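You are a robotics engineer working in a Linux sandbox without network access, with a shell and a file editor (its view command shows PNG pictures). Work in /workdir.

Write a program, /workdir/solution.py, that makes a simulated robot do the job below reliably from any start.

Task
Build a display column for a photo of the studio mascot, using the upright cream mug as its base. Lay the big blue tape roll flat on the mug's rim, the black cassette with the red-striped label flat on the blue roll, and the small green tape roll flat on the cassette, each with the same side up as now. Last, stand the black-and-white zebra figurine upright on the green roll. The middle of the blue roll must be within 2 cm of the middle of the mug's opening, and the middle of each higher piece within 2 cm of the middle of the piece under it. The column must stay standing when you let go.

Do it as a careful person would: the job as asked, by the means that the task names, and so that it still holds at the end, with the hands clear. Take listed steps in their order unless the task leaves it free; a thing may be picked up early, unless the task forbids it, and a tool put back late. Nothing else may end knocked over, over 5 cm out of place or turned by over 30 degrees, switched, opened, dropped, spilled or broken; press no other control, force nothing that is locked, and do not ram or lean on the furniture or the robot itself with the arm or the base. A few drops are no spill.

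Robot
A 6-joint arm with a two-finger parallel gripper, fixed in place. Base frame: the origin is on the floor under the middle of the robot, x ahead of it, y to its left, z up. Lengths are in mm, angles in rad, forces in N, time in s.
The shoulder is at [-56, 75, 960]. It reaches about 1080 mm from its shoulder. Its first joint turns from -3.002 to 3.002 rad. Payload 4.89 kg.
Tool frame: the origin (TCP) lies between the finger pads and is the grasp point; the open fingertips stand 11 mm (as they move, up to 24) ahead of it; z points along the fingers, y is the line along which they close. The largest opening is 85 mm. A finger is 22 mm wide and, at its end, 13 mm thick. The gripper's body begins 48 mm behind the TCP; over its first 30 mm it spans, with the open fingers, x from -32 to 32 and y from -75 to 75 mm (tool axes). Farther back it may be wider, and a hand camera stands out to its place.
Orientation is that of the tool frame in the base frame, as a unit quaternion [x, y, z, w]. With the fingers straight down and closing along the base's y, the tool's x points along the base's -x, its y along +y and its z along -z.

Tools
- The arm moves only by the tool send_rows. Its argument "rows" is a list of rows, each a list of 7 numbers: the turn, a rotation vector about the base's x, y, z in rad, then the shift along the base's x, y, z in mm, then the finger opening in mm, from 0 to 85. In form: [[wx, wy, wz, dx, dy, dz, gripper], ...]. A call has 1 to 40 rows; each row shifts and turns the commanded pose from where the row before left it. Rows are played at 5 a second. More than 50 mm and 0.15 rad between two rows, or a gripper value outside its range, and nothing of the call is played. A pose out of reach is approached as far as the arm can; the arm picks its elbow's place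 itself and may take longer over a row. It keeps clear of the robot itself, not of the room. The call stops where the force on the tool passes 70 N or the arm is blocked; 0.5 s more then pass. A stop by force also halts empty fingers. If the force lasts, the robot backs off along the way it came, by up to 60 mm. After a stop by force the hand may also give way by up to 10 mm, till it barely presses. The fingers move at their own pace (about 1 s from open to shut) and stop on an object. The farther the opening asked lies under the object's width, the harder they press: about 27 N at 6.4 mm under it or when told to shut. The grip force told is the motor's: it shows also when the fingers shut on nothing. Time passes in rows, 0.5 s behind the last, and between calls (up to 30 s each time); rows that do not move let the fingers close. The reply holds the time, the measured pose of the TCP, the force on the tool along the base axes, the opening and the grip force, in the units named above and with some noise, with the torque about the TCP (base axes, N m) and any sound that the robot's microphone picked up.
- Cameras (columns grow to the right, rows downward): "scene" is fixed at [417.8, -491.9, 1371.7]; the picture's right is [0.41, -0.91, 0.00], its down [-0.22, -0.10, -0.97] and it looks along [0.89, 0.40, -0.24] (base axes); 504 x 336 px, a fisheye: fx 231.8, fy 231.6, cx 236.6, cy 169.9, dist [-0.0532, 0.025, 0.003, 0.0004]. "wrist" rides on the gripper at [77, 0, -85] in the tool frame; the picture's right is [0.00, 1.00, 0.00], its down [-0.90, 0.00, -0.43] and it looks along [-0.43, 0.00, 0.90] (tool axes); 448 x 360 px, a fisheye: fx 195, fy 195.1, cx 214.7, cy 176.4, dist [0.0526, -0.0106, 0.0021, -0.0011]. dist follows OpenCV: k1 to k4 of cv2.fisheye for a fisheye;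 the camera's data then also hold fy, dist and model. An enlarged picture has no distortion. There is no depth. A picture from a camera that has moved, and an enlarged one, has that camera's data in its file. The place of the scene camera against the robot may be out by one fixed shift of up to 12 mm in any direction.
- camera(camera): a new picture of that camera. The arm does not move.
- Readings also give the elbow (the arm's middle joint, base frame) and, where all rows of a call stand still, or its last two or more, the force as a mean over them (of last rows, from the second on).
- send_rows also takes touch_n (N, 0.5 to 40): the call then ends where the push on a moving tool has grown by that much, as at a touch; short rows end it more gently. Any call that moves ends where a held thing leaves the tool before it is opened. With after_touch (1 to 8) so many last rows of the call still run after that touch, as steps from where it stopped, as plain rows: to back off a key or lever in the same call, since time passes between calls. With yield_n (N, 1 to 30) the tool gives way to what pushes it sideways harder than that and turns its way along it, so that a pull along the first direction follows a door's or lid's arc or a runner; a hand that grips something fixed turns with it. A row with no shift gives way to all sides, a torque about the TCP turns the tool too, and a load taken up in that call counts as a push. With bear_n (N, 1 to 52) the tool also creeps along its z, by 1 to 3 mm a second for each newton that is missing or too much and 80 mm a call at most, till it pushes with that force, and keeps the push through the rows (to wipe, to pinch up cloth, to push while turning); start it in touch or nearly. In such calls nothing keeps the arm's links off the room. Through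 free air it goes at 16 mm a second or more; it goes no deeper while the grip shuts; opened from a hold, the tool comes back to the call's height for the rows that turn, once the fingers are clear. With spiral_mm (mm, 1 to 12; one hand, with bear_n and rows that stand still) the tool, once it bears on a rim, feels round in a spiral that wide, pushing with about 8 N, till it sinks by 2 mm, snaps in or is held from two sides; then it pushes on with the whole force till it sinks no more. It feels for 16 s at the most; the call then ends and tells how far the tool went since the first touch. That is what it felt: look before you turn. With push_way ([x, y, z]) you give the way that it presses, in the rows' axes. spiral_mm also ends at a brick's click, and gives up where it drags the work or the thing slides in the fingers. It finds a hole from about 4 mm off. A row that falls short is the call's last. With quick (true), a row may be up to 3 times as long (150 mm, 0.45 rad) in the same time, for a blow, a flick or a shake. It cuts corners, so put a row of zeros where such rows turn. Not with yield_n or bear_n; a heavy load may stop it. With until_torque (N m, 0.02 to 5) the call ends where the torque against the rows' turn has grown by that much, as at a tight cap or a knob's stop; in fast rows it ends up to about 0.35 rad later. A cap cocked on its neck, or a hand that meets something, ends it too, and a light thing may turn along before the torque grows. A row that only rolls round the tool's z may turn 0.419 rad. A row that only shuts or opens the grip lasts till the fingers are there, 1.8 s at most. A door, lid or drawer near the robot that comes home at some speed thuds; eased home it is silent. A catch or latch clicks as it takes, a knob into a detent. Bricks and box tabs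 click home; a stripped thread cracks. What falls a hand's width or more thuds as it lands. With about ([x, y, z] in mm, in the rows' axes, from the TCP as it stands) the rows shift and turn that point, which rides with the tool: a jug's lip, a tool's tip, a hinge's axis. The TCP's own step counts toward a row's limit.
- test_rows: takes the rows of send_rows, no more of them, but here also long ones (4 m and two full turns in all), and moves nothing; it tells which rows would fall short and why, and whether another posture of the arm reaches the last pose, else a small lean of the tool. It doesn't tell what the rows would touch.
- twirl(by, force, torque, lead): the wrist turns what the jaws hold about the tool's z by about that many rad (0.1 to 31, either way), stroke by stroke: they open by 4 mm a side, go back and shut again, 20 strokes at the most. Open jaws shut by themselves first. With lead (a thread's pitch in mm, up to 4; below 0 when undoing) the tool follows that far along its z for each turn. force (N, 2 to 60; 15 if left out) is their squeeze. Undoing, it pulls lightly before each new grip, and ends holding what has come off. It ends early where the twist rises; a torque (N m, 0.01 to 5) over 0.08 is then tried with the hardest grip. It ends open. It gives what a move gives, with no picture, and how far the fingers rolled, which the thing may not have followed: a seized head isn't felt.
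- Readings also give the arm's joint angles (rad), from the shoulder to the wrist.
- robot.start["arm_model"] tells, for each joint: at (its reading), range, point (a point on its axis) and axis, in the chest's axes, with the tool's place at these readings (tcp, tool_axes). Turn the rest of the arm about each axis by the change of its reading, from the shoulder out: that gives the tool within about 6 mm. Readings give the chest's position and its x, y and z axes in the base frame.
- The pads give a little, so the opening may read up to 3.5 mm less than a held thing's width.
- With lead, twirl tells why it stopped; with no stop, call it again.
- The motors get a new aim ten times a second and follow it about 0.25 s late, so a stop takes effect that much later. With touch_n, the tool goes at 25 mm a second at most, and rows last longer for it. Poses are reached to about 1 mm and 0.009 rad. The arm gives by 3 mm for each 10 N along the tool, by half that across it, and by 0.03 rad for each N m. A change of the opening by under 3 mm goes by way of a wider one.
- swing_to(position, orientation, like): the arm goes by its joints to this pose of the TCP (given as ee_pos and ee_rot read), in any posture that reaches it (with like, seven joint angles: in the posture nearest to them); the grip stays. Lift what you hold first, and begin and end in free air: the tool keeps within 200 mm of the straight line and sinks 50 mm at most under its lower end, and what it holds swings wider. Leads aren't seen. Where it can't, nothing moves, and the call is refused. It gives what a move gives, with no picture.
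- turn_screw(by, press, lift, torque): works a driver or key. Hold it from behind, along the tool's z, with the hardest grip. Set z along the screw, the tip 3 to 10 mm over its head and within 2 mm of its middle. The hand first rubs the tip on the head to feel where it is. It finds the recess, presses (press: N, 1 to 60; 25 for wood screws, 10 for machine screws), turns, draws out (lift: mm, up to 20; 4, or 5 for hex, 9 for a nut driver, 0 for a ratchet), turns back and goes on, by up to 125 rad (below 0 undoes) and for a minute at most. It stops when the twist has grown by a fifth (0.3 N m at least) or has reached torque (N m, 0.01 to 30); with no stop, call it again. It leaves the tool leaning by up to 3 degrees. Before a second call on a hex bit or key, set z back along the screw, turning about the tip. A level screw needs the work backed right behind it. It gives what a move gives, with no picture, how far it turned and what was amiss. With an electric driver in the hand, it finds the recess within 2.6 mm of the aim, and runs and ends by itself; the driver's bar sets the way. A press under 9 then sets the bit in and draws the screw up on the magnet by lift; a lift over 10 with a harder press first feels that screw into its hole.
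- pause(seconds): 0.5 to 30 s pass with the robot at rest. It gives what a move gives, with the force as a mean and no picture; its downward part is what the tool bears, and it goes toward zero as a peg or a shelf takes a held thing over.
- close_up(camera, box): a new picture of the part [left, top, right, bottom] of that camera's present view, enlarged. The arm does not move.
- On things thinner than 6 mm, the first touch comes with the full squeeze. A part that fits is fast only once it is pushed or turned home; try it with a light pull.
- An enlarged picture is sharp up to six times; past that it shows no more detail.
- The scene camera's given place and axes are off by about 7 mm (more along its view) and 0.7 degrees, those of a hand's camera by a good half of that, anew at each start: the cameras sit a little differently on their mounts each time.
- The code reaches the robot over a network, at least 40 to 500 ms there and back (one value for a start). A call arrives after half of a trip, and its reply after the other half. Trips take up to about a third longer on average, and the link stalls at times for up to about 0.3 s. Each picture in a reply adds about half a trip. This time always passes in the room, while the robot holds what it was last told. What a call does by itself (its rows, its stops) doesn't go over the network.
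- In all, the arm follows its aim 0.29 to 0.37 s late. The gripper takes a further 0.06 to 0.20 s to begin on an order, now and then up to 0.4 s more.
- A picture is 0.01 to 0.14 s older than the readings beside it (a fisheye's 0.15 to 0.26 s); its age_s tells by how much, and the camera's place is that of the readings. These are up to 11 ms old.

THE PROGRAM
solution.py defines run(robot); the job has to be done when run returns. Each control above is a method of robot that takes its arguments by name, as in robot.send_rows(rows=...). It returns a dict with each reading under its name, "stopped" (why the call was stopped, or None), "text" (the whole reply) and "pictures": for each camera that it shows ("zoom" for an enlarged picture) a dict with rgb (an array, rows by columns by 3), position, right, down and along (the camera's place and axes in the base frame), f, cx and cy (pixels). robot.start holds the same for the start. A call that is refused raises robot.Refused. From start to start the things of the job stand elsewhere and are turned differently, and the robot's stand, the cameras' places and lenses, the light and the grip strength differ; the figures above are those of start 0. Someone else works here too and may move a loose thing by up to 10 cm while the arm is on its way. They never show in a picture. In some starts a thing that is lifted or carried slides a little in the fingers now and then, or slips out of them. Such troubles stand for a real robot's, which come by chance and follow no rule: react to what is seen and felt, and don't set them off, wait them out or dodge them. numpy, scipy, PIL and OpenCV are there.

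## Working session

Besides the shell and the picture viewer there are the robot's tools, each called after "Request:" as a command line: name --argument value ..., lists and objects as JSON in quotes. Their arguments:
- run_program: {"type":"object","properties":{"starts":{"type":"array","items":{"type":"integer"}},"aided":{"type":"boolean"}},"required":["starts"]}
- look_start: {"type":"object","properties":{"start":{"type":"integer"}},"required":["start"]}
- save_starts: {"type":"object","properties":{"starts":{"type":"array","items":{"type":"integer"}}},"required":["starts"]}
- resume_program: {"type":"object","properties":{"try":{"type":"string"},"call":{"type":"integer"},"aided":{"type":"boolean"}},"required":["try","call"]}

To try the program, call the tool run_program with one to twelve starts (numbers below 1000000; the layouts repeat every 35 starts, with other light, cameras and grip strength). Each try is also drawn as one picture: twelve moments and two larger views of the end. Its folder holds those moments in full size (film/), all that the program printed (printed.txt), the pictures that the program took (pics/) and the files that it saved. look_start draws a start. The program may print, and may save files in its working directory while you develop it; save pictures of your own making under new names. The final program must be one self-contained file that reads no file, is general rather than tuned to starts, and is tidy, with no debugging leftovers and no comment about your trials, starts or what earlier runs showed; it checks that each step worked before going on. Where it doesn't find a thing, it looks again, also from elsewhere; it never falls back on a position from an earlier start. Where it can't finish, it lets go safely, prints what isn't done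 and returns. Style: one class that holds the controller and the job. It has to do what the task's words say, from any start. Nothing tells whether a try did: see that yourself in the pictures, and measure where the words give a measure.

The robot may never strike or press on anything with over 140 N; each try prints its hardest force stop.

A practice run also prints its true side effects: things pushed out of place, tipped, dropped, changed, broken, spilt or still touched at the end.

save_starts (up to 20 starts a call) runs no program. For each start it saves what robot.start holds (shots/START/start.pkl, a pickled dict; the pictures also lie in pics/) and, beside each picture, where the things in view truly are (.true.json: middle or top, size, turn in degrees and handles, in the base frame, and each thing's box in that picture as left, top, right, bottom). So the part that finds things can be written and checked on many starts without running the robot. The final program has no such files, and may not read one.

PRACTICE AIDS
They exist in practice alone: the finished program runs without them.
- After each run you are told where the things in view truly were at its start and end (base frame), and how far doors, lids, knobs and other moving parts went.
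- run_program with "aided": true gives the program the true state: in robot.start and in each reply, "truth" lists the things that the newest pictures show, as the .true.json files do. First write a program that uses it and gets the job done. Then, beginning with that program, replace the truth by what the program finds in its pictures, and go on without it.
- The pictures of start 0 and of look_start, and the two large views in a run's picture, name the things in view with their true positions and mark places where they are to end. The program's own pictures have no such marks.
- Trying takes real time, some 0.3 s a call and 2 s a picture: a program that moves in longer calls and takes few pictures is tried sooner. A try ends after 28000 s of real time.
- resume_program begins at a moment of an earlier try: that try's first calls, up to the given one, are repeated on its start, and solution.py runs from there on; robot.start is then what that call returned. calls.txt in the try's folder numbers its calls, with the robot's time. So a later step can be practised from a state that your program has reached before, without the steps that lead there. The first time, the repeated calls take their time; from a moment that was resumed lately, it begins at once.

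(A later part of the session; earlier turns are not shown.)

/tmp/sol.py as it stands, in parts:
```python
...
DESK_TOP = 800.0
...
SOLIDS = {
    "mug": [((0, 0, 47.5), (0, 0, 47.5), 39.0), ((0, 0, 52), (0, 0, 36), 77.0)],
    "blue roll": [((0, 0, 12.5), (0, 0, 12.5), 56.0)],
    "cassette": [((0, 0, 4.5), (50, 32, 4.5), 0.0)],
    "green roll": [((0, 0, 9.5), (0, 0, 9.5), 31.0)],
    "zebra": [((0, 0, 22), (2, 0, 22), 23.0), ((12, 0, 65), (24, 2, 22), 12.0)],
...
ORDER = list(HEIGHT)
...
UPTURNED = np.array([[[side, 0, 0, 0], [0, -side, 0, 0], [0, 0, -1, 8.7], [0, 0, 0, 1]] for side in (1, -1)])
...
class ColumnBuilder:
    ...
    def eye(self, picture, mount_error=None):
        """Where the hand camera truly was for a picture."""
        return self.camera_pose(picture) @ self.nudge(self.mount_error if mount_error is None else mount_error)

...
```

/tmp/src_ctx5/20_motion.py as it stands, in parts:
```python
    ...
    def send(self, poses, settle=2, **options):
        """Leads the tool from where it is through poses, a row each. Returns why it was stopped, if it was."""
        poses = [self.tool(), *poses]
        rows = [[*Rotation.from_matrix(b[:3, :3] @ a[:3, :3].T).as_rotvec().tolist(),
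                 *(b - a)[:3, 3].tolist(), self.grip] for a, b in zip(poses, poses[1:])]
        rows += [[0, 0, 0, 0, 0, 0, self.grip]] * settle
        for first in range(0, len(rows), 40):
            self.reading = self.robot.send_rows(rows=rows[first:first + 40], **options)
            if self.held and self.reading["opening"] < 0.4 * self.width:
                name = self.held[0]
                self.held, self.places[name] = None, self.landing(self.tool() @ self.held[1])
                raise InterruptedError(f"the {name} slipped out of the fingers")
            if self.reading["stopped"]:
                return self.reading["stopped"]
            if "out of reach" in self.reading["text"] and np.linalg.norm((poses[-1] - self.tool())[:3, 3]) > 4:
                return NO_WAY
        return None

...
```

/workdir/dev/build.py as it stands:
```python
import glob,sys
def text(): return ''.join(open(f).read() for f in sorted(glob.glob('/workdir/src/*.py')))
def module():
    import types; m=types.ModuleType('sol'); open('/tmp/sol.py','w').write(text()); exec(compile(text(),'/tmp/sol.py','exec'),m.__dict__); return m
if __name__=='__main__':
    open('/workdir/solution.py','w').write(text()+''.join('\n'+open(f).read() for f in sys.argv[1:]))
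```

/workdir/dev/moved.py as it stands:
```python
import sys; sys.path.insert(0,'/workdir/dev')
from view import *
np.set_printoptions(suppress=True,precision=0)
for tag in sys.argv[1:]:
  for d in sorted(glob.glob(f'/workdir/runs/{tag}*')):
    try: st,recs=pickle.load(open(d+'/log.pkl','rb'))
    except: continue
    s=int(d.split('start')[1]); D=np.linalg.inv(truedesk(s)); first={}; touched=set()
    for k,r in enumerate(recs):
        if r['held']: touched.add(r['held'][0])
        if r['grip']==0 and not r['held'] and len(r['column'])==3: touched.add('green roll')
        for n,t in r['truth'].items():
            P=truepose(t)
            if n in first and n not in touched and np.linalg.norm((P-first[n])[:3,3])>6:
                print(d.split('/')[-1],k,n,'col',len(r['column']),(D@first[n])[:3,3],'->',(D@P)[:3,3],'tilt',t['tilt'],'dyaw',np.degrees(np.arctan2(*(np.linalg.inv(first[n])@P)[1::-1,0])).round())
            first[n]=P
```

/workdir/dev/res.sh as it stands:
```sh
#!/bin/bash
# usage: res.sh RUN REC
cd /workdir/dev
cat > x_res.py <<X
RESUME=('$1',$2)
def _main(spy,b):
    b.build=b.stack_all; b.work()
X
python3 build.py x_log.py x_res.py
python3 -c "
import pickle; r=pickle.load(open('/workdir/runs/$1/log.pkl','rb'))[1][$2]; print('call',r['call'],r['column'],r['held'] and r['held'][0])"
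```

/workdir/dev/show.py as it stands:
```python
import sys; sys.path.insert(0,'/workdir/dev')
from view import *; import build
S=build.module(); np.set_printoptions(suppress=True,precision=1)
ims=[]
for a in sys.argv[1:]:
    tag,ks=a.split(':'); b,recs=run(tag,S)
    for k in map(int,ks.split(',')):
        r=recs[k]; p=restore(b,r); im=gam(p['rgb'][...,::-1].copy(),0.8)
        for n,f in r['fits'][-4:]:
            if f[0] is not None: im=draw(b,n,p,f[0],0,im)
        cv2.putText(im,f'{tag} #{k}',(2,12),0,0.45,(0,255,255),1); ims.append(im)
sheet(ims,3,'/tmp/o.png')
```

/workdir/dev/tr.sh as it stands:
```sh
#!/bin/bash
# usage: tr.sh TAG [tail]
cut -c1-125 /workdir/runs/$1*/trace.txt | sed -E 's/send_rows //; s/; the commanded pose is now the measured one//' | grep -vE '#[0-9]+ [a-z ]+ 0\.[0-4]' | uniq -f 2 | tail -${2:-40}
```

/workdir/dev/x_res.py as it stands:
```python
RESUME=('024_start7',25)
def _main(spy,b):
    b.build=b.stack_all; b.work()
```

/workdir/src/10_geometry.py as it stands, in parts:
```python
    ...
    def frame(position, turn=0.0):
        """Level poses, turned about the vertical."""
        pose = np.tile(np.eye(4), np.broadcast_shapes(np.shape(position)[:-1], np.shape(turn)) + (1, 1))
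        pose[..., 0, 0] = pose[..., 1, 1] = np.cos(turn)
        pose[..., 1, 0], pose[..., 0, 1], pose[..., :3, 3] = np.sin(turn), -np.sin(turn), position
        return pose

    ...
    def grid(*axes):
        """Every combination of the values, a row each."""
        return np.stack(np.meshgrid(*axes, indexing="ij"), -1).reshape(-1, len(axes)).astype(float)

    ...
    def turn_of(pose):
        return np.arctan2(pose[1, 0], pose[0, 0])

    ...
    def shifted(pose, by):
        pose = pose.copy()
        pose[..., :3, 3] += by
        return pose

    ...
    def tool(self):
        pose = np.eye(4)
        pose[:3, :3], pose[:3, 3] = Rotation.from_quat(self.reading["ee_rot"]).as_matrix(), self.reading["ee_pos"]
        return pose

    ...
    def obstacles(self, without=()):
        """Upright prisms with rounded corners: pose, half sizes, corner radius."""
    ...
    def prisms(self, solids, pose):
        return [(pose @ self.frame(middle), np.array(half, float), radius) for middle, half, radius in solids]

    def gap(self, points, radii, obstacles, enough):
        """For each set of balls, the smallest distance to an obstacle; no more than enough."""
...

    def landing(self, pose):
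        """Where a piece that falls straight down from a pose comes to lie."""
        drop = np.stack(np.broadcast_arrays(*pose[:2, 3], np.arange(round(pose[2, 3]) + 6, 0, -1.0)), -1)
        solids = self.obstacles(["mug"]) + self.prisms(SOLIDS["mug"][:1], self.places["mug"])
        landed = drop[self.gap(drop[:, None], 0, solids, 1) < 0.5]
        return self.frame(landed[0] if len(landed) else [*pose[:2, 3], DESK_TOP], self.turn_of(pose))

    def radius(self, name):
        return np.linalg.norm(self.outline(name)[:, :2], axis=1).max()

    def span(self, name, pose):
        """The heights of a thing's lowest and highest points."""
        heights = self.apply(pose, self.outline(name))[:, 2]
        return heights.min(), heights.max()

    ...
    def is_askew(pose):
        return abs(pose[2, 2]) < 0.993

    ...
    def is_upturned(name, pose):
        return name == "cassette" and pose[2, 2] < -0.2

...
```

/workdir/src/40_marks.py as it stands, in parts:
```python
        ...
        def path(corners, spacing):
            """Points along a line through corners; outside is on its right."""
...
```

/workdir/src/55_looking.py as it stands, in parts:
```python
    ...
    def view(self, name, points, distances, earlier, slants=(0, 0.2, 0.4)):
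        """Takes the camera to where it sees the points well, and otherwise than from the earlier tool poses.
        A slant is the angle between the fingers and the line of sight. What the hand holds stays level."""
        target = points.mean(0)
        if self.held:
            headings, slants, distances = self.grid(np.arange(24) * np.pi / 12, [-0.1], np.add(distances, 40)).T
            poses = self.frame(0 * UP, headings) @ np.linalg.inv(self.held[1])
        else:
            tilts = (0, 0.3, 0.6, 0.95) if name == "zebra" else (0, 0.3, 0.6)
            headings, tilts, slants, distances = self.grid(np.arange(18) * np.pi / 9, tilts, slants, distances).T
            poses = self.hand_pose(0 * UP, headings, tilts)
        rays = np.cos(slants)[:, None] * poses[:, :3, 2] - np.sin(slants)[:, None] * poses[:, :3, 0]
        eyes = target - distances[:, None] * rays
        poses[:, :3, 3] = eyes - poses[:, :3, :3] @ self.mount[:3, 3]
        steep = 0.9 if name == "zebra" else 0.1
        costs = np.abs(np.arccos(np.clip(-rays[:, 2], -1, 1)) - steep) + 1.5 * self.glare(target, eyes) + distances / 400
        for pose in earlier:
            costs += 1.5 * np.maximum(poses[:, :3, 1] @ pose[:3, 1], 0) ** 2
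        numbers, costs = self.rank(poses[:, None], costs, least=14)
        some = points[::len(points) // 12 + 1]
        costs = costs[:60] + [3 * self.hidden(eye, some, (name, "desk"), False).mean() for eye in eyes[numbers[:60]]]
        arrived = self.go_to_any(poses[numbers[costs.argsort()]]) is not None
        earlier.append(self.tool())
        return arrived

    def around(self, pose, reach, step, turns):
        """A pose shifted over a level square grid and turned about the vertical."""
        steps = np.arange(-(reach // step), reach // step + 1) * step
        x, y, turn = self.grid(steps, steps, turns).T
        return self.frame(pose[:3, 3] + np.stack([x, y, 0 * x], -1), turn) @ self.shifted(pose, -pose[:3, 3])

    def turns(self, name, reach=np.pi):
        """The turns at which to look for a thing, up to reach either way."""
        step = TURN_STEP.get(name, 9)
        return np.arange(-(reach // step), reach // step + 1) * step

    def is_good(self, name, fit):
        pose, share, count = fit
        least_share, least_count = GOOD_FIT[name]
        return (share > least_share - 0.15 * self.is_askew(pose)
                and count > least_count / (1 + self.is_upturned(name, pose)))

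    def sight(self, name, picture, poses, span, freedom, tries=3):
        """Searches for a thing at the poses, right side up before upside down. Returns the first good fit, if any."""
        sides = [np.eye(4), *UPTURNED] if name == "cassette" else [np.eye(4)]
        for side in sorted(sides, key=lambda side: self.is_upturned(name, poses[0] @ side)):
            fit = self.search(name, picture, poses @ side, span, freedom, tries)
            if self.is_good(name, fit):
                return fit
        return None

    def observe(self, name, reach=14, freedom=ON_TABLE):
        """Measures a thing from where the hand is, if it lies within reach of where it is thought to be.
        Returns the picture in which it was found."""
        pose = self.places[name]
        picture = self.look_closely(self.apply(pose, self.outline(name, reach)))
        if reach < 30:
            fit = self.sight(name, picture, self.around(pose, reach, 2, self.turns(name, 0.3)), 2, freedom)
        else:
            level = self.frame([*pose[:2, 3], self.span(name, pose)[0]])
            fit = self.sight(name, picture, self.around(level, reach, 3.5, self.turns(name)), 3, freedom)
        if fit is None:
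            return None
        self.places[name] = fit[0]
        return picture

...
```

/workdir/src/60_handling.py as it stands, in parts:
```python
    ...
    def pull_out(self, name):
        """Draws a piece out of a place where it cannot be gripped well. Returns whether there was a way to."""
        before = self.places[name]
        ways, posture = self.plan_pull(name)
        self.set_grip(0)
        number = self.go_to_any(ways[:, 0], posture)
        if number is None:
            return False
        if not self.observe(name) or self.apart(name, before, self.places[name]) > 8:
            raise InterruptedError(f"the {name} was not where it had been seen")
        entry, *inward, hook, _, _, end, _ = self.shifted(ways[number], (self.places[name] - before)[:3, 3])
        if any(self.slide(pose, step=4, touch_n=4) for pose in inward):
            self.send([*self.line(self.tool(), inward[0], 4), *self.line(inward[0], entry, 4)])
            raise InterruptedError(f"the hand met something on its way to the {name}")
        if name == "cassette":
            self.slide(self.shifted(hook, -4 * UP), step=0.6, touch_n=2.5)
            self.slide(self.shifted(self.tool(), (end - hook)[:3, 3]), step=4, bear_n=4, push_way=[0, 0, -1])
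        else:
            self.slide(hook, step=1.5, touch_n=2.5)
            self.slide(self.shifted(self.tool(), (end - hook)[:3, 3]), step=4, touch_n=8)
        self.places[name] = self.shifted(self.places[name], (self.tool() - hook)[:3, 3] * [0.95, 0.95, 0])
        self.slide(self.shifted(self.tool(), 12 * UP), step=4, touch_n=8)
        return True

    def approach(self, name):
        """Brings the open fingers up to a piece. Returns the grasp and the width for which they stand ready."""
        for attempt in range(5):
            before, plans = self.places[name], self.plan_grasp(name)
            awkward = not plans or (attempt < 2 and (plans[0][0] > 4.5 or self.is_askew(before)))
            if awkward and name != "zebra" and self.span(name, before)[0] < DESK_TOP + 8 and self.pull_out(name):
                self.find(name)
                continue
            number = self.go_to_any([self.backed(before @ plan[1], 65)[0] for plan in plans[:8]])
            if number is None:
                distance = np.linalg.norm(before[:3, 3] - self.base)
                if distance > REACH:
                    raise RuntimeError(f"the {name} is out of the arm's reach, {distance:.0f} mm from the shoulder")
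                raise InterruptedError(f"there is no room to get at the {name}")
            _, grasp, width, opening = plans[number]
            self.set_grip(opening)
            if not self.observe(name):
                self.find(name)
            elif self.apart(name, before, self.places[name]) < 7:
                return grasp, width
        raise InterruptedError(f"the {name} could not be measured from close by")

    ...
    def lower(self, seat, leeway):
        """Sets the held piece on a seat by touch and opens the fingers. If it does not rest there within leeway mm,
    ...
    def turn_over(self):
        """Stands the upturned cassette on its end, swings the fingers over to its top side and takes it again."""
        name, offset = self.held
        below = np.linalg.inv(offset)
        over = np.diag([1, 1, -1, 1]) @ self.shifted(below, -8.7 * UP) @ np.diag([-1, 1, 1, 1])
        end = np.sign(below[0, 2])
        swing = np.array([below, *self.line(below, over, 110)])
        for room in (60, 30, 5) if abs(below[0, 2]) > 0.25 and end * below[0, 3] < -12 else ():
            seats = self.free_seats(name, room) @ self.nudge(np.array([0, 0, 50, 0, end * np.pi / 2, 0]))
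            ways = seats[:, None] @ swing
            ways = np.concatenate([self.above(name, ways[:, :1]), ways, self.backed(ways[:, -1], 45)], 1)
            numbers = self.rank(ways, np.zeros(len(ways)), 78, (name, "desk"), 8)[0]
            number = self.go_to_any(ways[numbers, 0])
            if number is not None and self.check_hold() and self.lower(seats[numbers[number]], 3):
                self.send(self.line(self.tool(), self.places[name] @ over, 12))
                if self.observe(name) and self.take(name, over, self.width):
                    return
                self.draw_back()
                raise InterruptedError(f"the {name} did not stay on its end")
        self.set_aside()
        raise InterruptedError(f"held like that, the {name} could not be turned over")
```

Request:
resume_program --try "024_start7" --call 62 --aided true

```text
start 7: the program ran to its end; ended at 900 s after 332 calls; force stops 0; side effects: tape tipped; picture: runs/027_start7/film.png
truly, at the start (base frame, mm): masking tape middle [788.0, -50.0, 812.0], turned -143.0 degrees; mug middle [654.0, -126.0, 847.0], turned 173.0 degrees; cassette middle [900.0, 39.0, 804.0], turned -135.0 degrees; insulating tape middle [836.0, -172.0, 809.0], turned -8.0 degrees; zebra figurine middle [437.0, -741.0, 1056.0], turned -157.0 degrees; controller phones knob middle [588.0, -472.0, 875.0], turned to 0.0 degrees (shut 0.0, open 270.0); controller volume knob middle [549.0, -507.0, 877.0], turned to 100.0 degrees (shut 0.0, open 270.0); space bar middle [482.0, -348.0, 807.0], slid to -0.0 (shut 0.0, open 2.0); alt key middle [532.0, -300.0, 807.0], slid to -0.0 (shut 0.0, open 2.0); wooden shim middle [799.0, -396.0, 973.0], turned -149.0 degrees; j key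 middle [488.0, -392.0, 810.0], slid to -0.0 (shut 0.0, open 2.0); shift key middle [572.0, -288.0, 809.0], slid to -0.0 (shut 0.0, open 2.0); k key middle [475.0, -405.0, 810.0], slid to -0.0 (shut 0.0, open 2.0); caps key middle [588.0, -298.0, 810.0], slid to -0.0 (shut 0.0, open 2.0); alt key middle [431.0, -396.0, 807.0], slid to -0.0 (shut 0.0, open 2.0); tab key middle [602.0, -309.0, 812.0], slid to -0.0 (shut 0.0, open 2.0)
truly, at the end (base frame, mm): masking tape middle [672.0, -129.0, 907.0], turned -139.0 degrees; mug middle [654.0, -126.0, 847.0], turned 173.0 degrees; cassette middle [862.0, 50.0, 850.0], turned 90.0 degrees; insulating tape middle [837.0, -173.0, 809.0], turned -9.0 degrees; zebra figurine middle [437.0, -741.0, 1056.0], turned -157.0 degrees
truly, parts that move: controller phones knob turns from 0 (shut) to 270 (open) degrees: 0 at the start, 0 to 0 on the way, 0 at the end; controller volume knob turns from 0 (shut) to 270 (open) degrees: 100 at the start, 100 to 100 on the way, 100 at the end; space bar slides from 0 (shut) to 2 (open) mm: -0 at the start, -0 to -0 on the way, -0 at the end; alt key slides from 0 (shut) to 2 (open) mm: -0 at the start, -0 to -0 on the way, -0 at the end; j key slides from 0 (shut) to 2 (open) mm: -0 at the start, -0 to -0 on the way, -0 at the end; shift key slides from 0 (shut) to 2 (open) mm: -0 at the start, -0 to -0 on the way, -0 at the end; k key slides from 0 (shut) to 2 (open) mm: -0 at the start, -0 to -0 on the way, -0 at the end; caps key slides from 0 (shut) to 2 (open) mm: -0 at the start, -0 to -0 on the way, -0 at the end
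Trying again: the cassette was not where it had been seen.
Trying again: the cassette was not between the fingers.
Trying again: the cassette was not between the fingers.
Trying again: the cassette was not between the fingers.
Trying again: held like that, the cassette could not be turned over.
Trying again: held like that, the cassette could not be turned over.
Stopped: the cassette was not found.
Not done: cassette, green roll, zebra not on the column.
```

```bash
cd /workdir/dev; ./tr.sh 027 70
```

```text
262 626   #77 cassette 0.68 27 err [0.3, -1.6, -2.4] tilt 180.0/180
267 635   #78 cassette 1.0 28 err [-0.2, -0.9, -1.0] tilt 179.5/180
267 635  held 63.9 tilt 22.8 [-0.1, 1.1, 0.7, 1.5, 1.9, 2.1]
267 635 turn_over
267 635 set_aside
267 635 hover
269 637   #79 cassette 1.0 30 err [0.3, -1.0, -1.1] tilt 179.7/180
269 637 lower
272 644   touch [918.4, 89.1, 821.3] [0.7, -0.5, 0.5] [-0.01, 0.04, 0.0]
273 644   #80 cassette 1.0 29 err [0.8, -0.8, -1.0] tilt 179.7/180
275 647  ok [0.5, 0.8, -0.8] 77.4
276 650 check_column
276 650 locate blue roll
278 655   #81 blue roll 0.99 87 err [0.4, 0.0, -0.0] tilt 0.0/0
278 655 stack cassette
278 655 locate cassette
280 659   #82 cassette 1.0 40 err [0.5, 0.1, -0.0] tilt 180.0/180
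280 659 pick cassette
283 668   #83 cassette 1.0 40 err [-0.1, 0.1, -0.0] tilt 180.0/180
286 674   #84 cassette 0.78 31 err [-0.4, 0.6, -0.0] tilt 180.0/180
292 684   #85 cassette 0.97 30 err [0.2, 5.4, -1.7] tilt 179.7/180
292 684  held 64.1 tilt 34.0 [-0.2, 1.1, 0.7, 1.6, 1.0, -1.9]
292 684 turn_over
294 689   #86 cassette 1.0 31 err [-0.0, 1.6, 46.4] tilt 89.8/90
294 689 lower
298 697   touch [862.4, 68.7, 878.6] [0.6, 0.7, 0.9] [-0.01, 0.0, 0.0]
299 697   #87 cassette 0.94 29 err [-0.6, 1.9, 45.1] tilt 90.3/90
300 699  NOT OK [-0.3, -0.1, -1.3] 64.1
302 701   #88 cassette 1.0 31 err [0.3, 2.2, 46.7] tilt 89.9/90
302 701 lower
307 711   touch [863.3, 68.6, 878.6] [0.0, 0.2, 1.5] [-0.01, 0.0, 0.01]
308 711   #89 cassette 0.94 29 err [0.1, 1.9, 45.4] tilt 90.2/90
309 712  NOT OK [-0.1, 1.0, -0.3] 64.1
311 714   #90 cassette 1.0 31 err [-0.7, 2.4, 46.4] tilt 89.9/90
311 714 lower
315 723   touch [863.4, 68.6, 878.7] [0.3, -0.3, 0.6] [-0.03, -0.01, 0.01]
316 723   #91 cassette 0.94 29 err [-0.5, 1.7, 45.1] tilt 90.3/90
317 725  NOT OK [0.2, 0.1, 0.2] 64.1
317 725 set_aside
317 725 hover
319 726   #92 cassette 1.0 31 err [0.3, 2.1, 46.8] tilt 89.9/90
319 726 lower
325 738   touch [862.2, 68.3, 878.7] [0.2, 0.2, 0.8] [-0.03, 0.05, -0.03]
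326 738   #93 cassette 0.94 29 err [-0.7, 1.7, 45.4] tilt 90.7/90
328 741  ok [0.2, -0.3, 0.0] 78.8
329 744 check_column
329 744 locate blue roll
331 749   #94 blue roll 1.0 88 err [-0.1, 0.1, -0.0] tilt 0.0/0
331 749 stack cassette
331 749 locate cassette
333 752   #95 cassette 1.0 16 err [0.9, 4.6, 50.1] tilt 90.3/90
333 752   #95 cassette 1.0 16 err [-3.1, -4.0, 50.0] tilt 89.7/90
336 761   #97 cassette 0.7 28 err [0.1, 6.7, 50.1] tilt 90.3/90
336 761   #97 cassette 0.7 28 err [-1.2, -1.4, 50.0] tilt 89.7/90
336 761   #97 cassette 0.7 28 err [-1.4, -1.4, 50.0] tilt 89.7/90
339 772   #99 cassette 0.6 24 err [2.0, 5.1, 50.1] tilt 90.3/90
339 772   #99 cassette 0.57 23 err [1.0, -3.7, 50.0] tilt 89.7/90
339 772   #99 cassette 0.57 23 err [0.8, -3.7, 50.0] tilt 89.7/90
340 772 survey
350 793   #108 cassette 0.67 83 err [24.0, 37.0, 0.0] tilt 0.0/90
361 808 rummage cassette
384 868 locate cassette
387 874   #133 cassette 0.62 25 err [-117.6, -310.2, 128.7] tilt 180.0/90
387 874   #133 cassette 0.62 25 err [-117.4, -310.4, 128.7] tilt 180.0/90
390 883   #135 cassette 0.55 22 err [-122.0, -285.8, 128.7] tilt 180.0/90
390 883   #135 cassette 0.59 22 err [-143.2, -289.4, 128.7] tilt 180.0/90
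393 892   #137 cassette 0.52 21 err [-122.3, -284.6, 128.7] tilt 180.0/90
393 892   #137 cassette 0.52 21 err [-122.1, -284.7, 128.7] tilt 180.0/90
393 892 stand_clear
394 900 end cpu 284
```

```bash
cd /workdir/dev; ./tr.sh 027 400 | awk '$1>112 && $1<263' | grep -vE 'check_column|blue roll|stack' | sed -E 's/cassette//' | cut -c1-95 | tail -66
```

```text
131 289 locate 
133 292   #42  0.54 21 err [-2.4, 0.4, 8.6] tilt 163.0/180
133 292 pull_out 
136 304   #43  0.63 19 err [-0.0, 2.1, 8.6] tilt 163.0/180
138 308 locate 
141 313   #46  1.0 40 err [0.4, 0.1, -2.4] tilt 180.0/180
141 313 locate 
143 319   #47  1.0 40 err [0.7, -0.3, -2.4] tilt 180.0/180
143 319 pick 
143 319 pull_out 
146 331   #48  0.9 27 err [0.1, -2.9, -2.4] tilt 180.0/180
149 342   touch [856.7, 11.9, 832.8] [-0.2, -0.3, 0.5] [0.0, 0.0, -0.01]
151 345 locate 
153 347   #49  1.0 40 err [0.3, 0.2, -2.4] tilt 180.0/180
153 347 pull_out 
156 358   #50  1.0 40 err [0.2, -0.2, -2.4] tilt 180.0/180
159 369   touch [865.4, -20.8, 832.6] [0.7, 0.5, 0.1] [-0.01, 0.03, 0.02]
161 372 locate 
163 374   #51  1.0 39 err [0.9, 0.3, -2.4] tilt 180.0/180
166 380   #52  1.0 40 err [-0.6, -1.7, -2.4] tilt 180.0/180
169 386   #53  0.6 24 err [-0.9, -1.3, -2.4] tilt 180.0/180
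172 393 locate 
174 398   #55  1.0 40 err [0.6, 0.3, -2.4] tilt 180.0/180
174 398 pick 
174 398 pull_out 
177 413   #56  1.0 33 err [0.3, -0.2, -2.4] tilt 180.0/180
180 423   touch [884.4, 5.5, 832.9] [-0.4, -0.2, 0.0] [0.0, 0.0, 0.0]
182 426 locate 
184 428   #57  1.0 40 err [0.7, -0.3, -2.4] tilt 180.0/180
184 428 pull_out 
187 439   #58  1.0 27 err [1.0, -1.6, -2.4] tilt 180.0/180
190 449   touch [882.4, 44.2, 832.9] [0.1, -0.1, 0.1] [0.02, 0.0, 0.02]
192 452 locate 
194 454   #59  0.98 39 err [0.5, -0.4, -2.4] tilt 180.0/180
197 460   #60  1.0 40 err [-0.4, -1.8, -2.4] tilt 180.0/180
200 466   #61  0.6 24 err [0.0, -2.0, -2.4] tilt 180.0/180
203 474 locate 
205 478   #63  1.0 40 err [0.5, -0.3, -2.4] tilt 180.0/180
205 478 pick 
205 478 pull_out 
208 495   #64  0.93 28 err [-0.9, -2.9, -2.4] tilt 180.0/180
211 505   touch [863.5, 18.0, 832.9] [-0.5, -0.9, -0.4] [0.01, 0.0, 0.0]
213 508 locate 
215 510   #65  1.0 38 err [0.6, -0.2, -2.4] tilt 180.0/180
215 510 pull_out 
218 522   #66  0.85 28 err [-0.9, -2.3, -2.4] tilt 180.0/180
221 532   touch [882.3, 2.4, 832.7] [-0.6, 0.1, 0.0] [0.0, -0.02, 0.02]
223 535 locate 
225 537   #67  1.0 40 err [0.6, -0.4, -2.4] tilt 180.0/180
228 543   #68  1.0 40 err [-0.9, -2.3, -2.4] tilt 180.0/180
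231 549   #69  0.57 23 err [-0.6, -1.6, -2.4] tilt 180.0/180
234 557 locate 
236 562   #71  1.0 40 err [0.6, 0.0, -2.4] tilt 180.0/180
236 562 pick 
236 562 pull_out 
239 573   #72  1.0 36 err [0.6, -0.6, -2.4] tilt 180.0/180
242 584   touch [846.4, -7.5, 832.9] [0.5, 0.4, 1.9] [0.02, 0.0, 0.02]
244 587 locate 
246 588   #73  1.0 40 err [-0.1, 0.2, -2.4] tilt 180.0/180
246 588 pull_out 
249 600   #74  1.0 40 err [-0.2, -0.3, -2.4] tilt 180.0/180
252 610   touch [866.2, -20.1, 832.8] [-0.4, -0.5, 0.1] [0.01, 0.0, 0.0]
254 613 locate 
256 615   #75  1.0 37 err [0.8, 0.1, -2.4] tilt 180.0/180
259 621   #76  1.0 40 err [-0.4, -1.7, -2.4] tilt 180.0/180
262 626   #77  0.68 27 err [0.3, -1.6, -2.4] tilt 180.0/180
```

```bash
cd /workdir/dev; ./tr.sh 027 400 | awk '$1>100 && $1<134' | sed -E 's/cassette//' | cut -c1-95; python3 show.py 027_start7:42,53,85,86,89,97; python3 moved.py 027 | head -3
```

```text
102 203   #29  0.61 17 err [0.3, -0.7, 8.7] tilt 180.0/163
103 203   #30  0.57 16 err [2.3, 1.4, 8.4] tilt 180.0/163
103 203   #30  0.52 14 err [-2.5, -0.5, 8.4] tilt 180.0/163
105 211   #31  0.62 18 err [-1.1, -1.2, 8.7] tilt 180.0/163
106 211   #32  0.5 14 err [0.7, 0.7, 8.4] tilt 180.0/163
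106 211   #32  0.5 14 err [0.9, 0.6, 8.4] tilt 180.0/163
106 211 rummage 
120 244   #39  0.82 80 err [-1.0, 0.9, 17.3] tilt 163.0/163
120 244 locate 
122 249   #40  0.91 30 err [-0.8, 1.0, 17.3] tilt 163.0/163
122 249 pick 
122 249 pull_out 
125 263   #41  0.62 20 err [0.4, 2.3, 17.3] tilt 163.0/163
131 289 locate 
133 292   #42  0.54 21 err [-2.4, 0.4, 8.6] tilt 163.0/180
133 292 pull_out 
027_start7 42 cassette col 2 [ 157. -415.  800.] -> [ 107. -232.  800.] tilt 180 dyaw 1.0
027_start7 49 cassette col 2 [ 107. -232.  800.] -> [ 109. -223.  800.] tilt 180 dyaw 0.0
```

View /tmp/o.png

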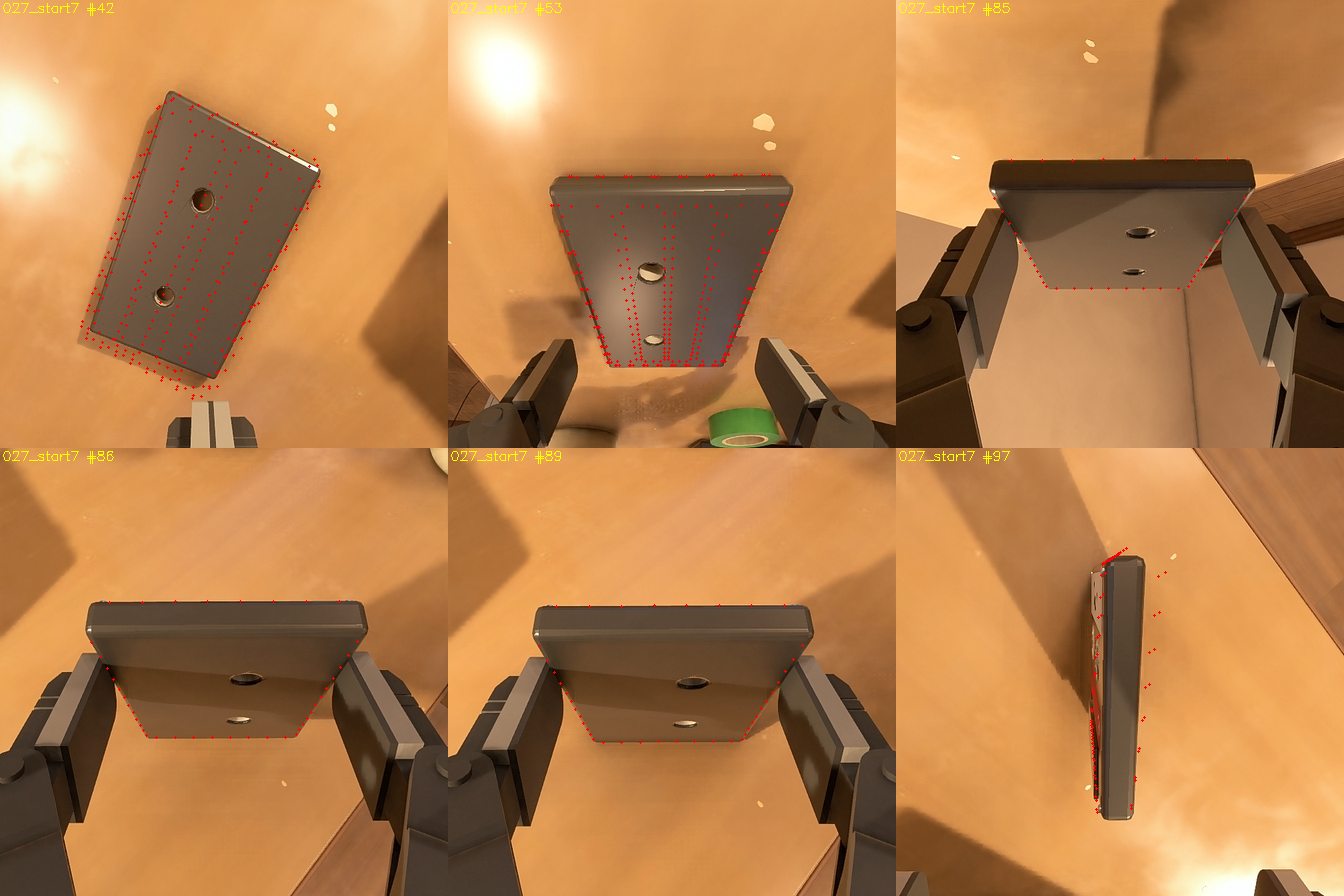

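```bash
cd /workdir/dev; cat > /tmp/e13.py <<'E'
import sys; sys.path.insert(0,'/tmp'); from ed import sub
f='10_geometry.py'
old=open('/workdir/src/'+f).read()
a=old.index('    def landing('); b=old.index('    def radius(')
new='''    def landing(self, name, pose):
        """Where a thing that falls straight down from a pose comes to lie flat, with the same side up."""
        under = [other for other in self.column if ORDER.index(other) < ORDER.index(name)]
        solids = self.obstacles(ORDER)
        for other in under:
            solids += self.prisms(SOLIDS[other][:1], self.places[other])
        heights = np.arange(round(self.span(name, pose)[0]) + 8, DESK_TOP - 1, -1)
        drop = self.grid([pose[0, 3]], [pose[1, 3]], heights)
        height = drop[self.gap(drop[:, None], 0, solids, 1) < 0.5, 2].max(initial=DESK_TOP)
        level = self.frame([*pose[:2, 3], height], self.turn_of(pose))
        return level @ UPTURNED[0] if self.is_upturned(name, pose) else level

'''
open('/workdir/src/'+f,'w').write(old[:a]+new+old[b:])
sub('20_motion.py','self.landing(self.tool() @ self.held[1])','self.landing(name, self.tool() @ self.held[1])')
f='55_looking.py'
sub(f,'''            level = self.frame([*pose[:2, 3], self.span(name, pose)[0]])
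            fit = self.sight(name, picture, self.around(level, reach, 3.5, self.turns(name)), 3, freedom)
''','''            poses = self.around(self.landing(name, pose), reach, 3.5, self.turns(name))
            fit = self.sight(name, picture, poses, 3, freedom)
''')
sub(f,'''        return (share > least_share - 0.15 * self.is_askew(pose)
                and count > least_count / (1 + self.is_upturned(name, pose)))
''','''        plain = name == "cassette" and pose[2, 2] < 0.5
        return share > least_share - 0.12 * self.is_askew(pose) and count > least_count / (1 + plain)
''')
sub(f,'''        """Searches for a thing at the poses, right side up before upside down. Returns the first good fit, if any."""
        sides = [np.eye(4), *UPTURNED] if name == "cassette" else [np.eye(4)]
        for side in sorted(sides, key=lambda side: self.is_upturned(name, poses[0] @ side)):
''','''        """Searches for a thing at the poses, and returns a good fit if there is one. The cassette is taken
        to show its plain side only if its label is not seen."""
        sides = [np.eye(4), *UPTURNED] if name == "cassette" else [np.eye(4)]
        line_of_sight = (poses.mean(0) - self.eye(picture))[:3, 3]
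        for side in sorted(sides, key=lambda side: line_of_sight @ (poses[0] @ side)[:3, 2] > 0):
''')
sub(f,'''        steep = 0.9 if name == "zebra" else 0.1
''','''        steep = 0.9 if tall else 0.1
''')
sub(f,'''            tilts = (0, 0.3, 0.6, 0.95) if name == "zebra" else (0, 0.3, 0.6)
''','''            tilts = (0, 0.3, 0.6, 0.95) if tall else (0, 0.3, 0.6)
''')
sub(f,'''        target = points.mean(0)
''','''        target, tall = points.mean(0), name == "zebra" or np.ptp(points[:, 2]) > 50
''')
f='60_handling.py'
sub(f,'''        self.places[name] = self.shifted(self.places[name], (self.tool() - hook)[:3, 3] * [0.95, 0.95, 0])
''','''        self.places[name] = self.landing(name, self.shifted(self.places[name], (self.tool() - hook)[:3, 3] * [1, 1, 0]))
''')
sub(f,'''            awkward = not plans or (attempt < 2 and (plans[0][0] > 4.5 or self.is_askew(before)))
            if awkward and name != "zebra" and self.span(name, before)[0] < DESK_TOP + 8 and self.pull_out(name):
''','''            awkward = not plans or attempt == 0 and (self.is_askew(before) or name != "cassette" and plans[0][0] > 4)
            low = name != "zebra" and abs(before[2, 2]) > 0.6 and self.span(name, before)[0] < DESK_TOP + 8
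            if awkward and low and self.pull_out(name):
''')
sub(f,'self.lower(seats[numbers[number]], 3)','self.lower(seats[numbers[number]], 6)')
E
python3 /tmp/e13.py; ./res.sh 027_start7 42
```

```text
call 133 ['mug', 'blue roll'] None
```

```bash
cd /workdir; ls; wc -l src/*.py; ls runs 2>/dev/null | tail -5; cat dev/res.sh; cat dev/tr.sh
```

```text
dev
pics
pose.pkl
runs
shots
solution.py
src
start0
tab.py
tab.txt
tab2.py
tab3.py
  135 src/00_head.py
  219 src/10_geometry.py
  159 src/20_motion.py
   62 src/30_camera.py
   69 src/40_marks.py
  159 src/50_finding.py
  220 src/55_looking.py
  325 src/60_handling.py
   92 src/70_job.py
 1440 total
024_start24
024_start7
025_start7
026_start7
027_start7
#!/bin/bash
# usage: res.sh RUN REC
cd /workdir/dev
cat > x_res.py <<X
RESUME=('$1',$2)
def _main(spy,b):
    b.build=b.stack_all; b.work()
X
python3 build.py x_log.py x_res.py
python3 -c "
import pickle; r=pickle.load(open('/workdir/runs/$1/log.pkl','rb'))[1][$2]; print('call',r['call'],r['column'],r['held'] and r['held'][0])"
#!/bin/bash
# usage: tr.sh TAG [tail]
cut -c1-125 /workdir/runs/$1*/trace.txt | sed -E 's/send_rows //; s/; the commanded pose is now the measured one//' | grep -vE '#[0-9]+ [a-z ]+ 0\.[0-4]' | uniq -f 2 | tail -${2:-40}
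```

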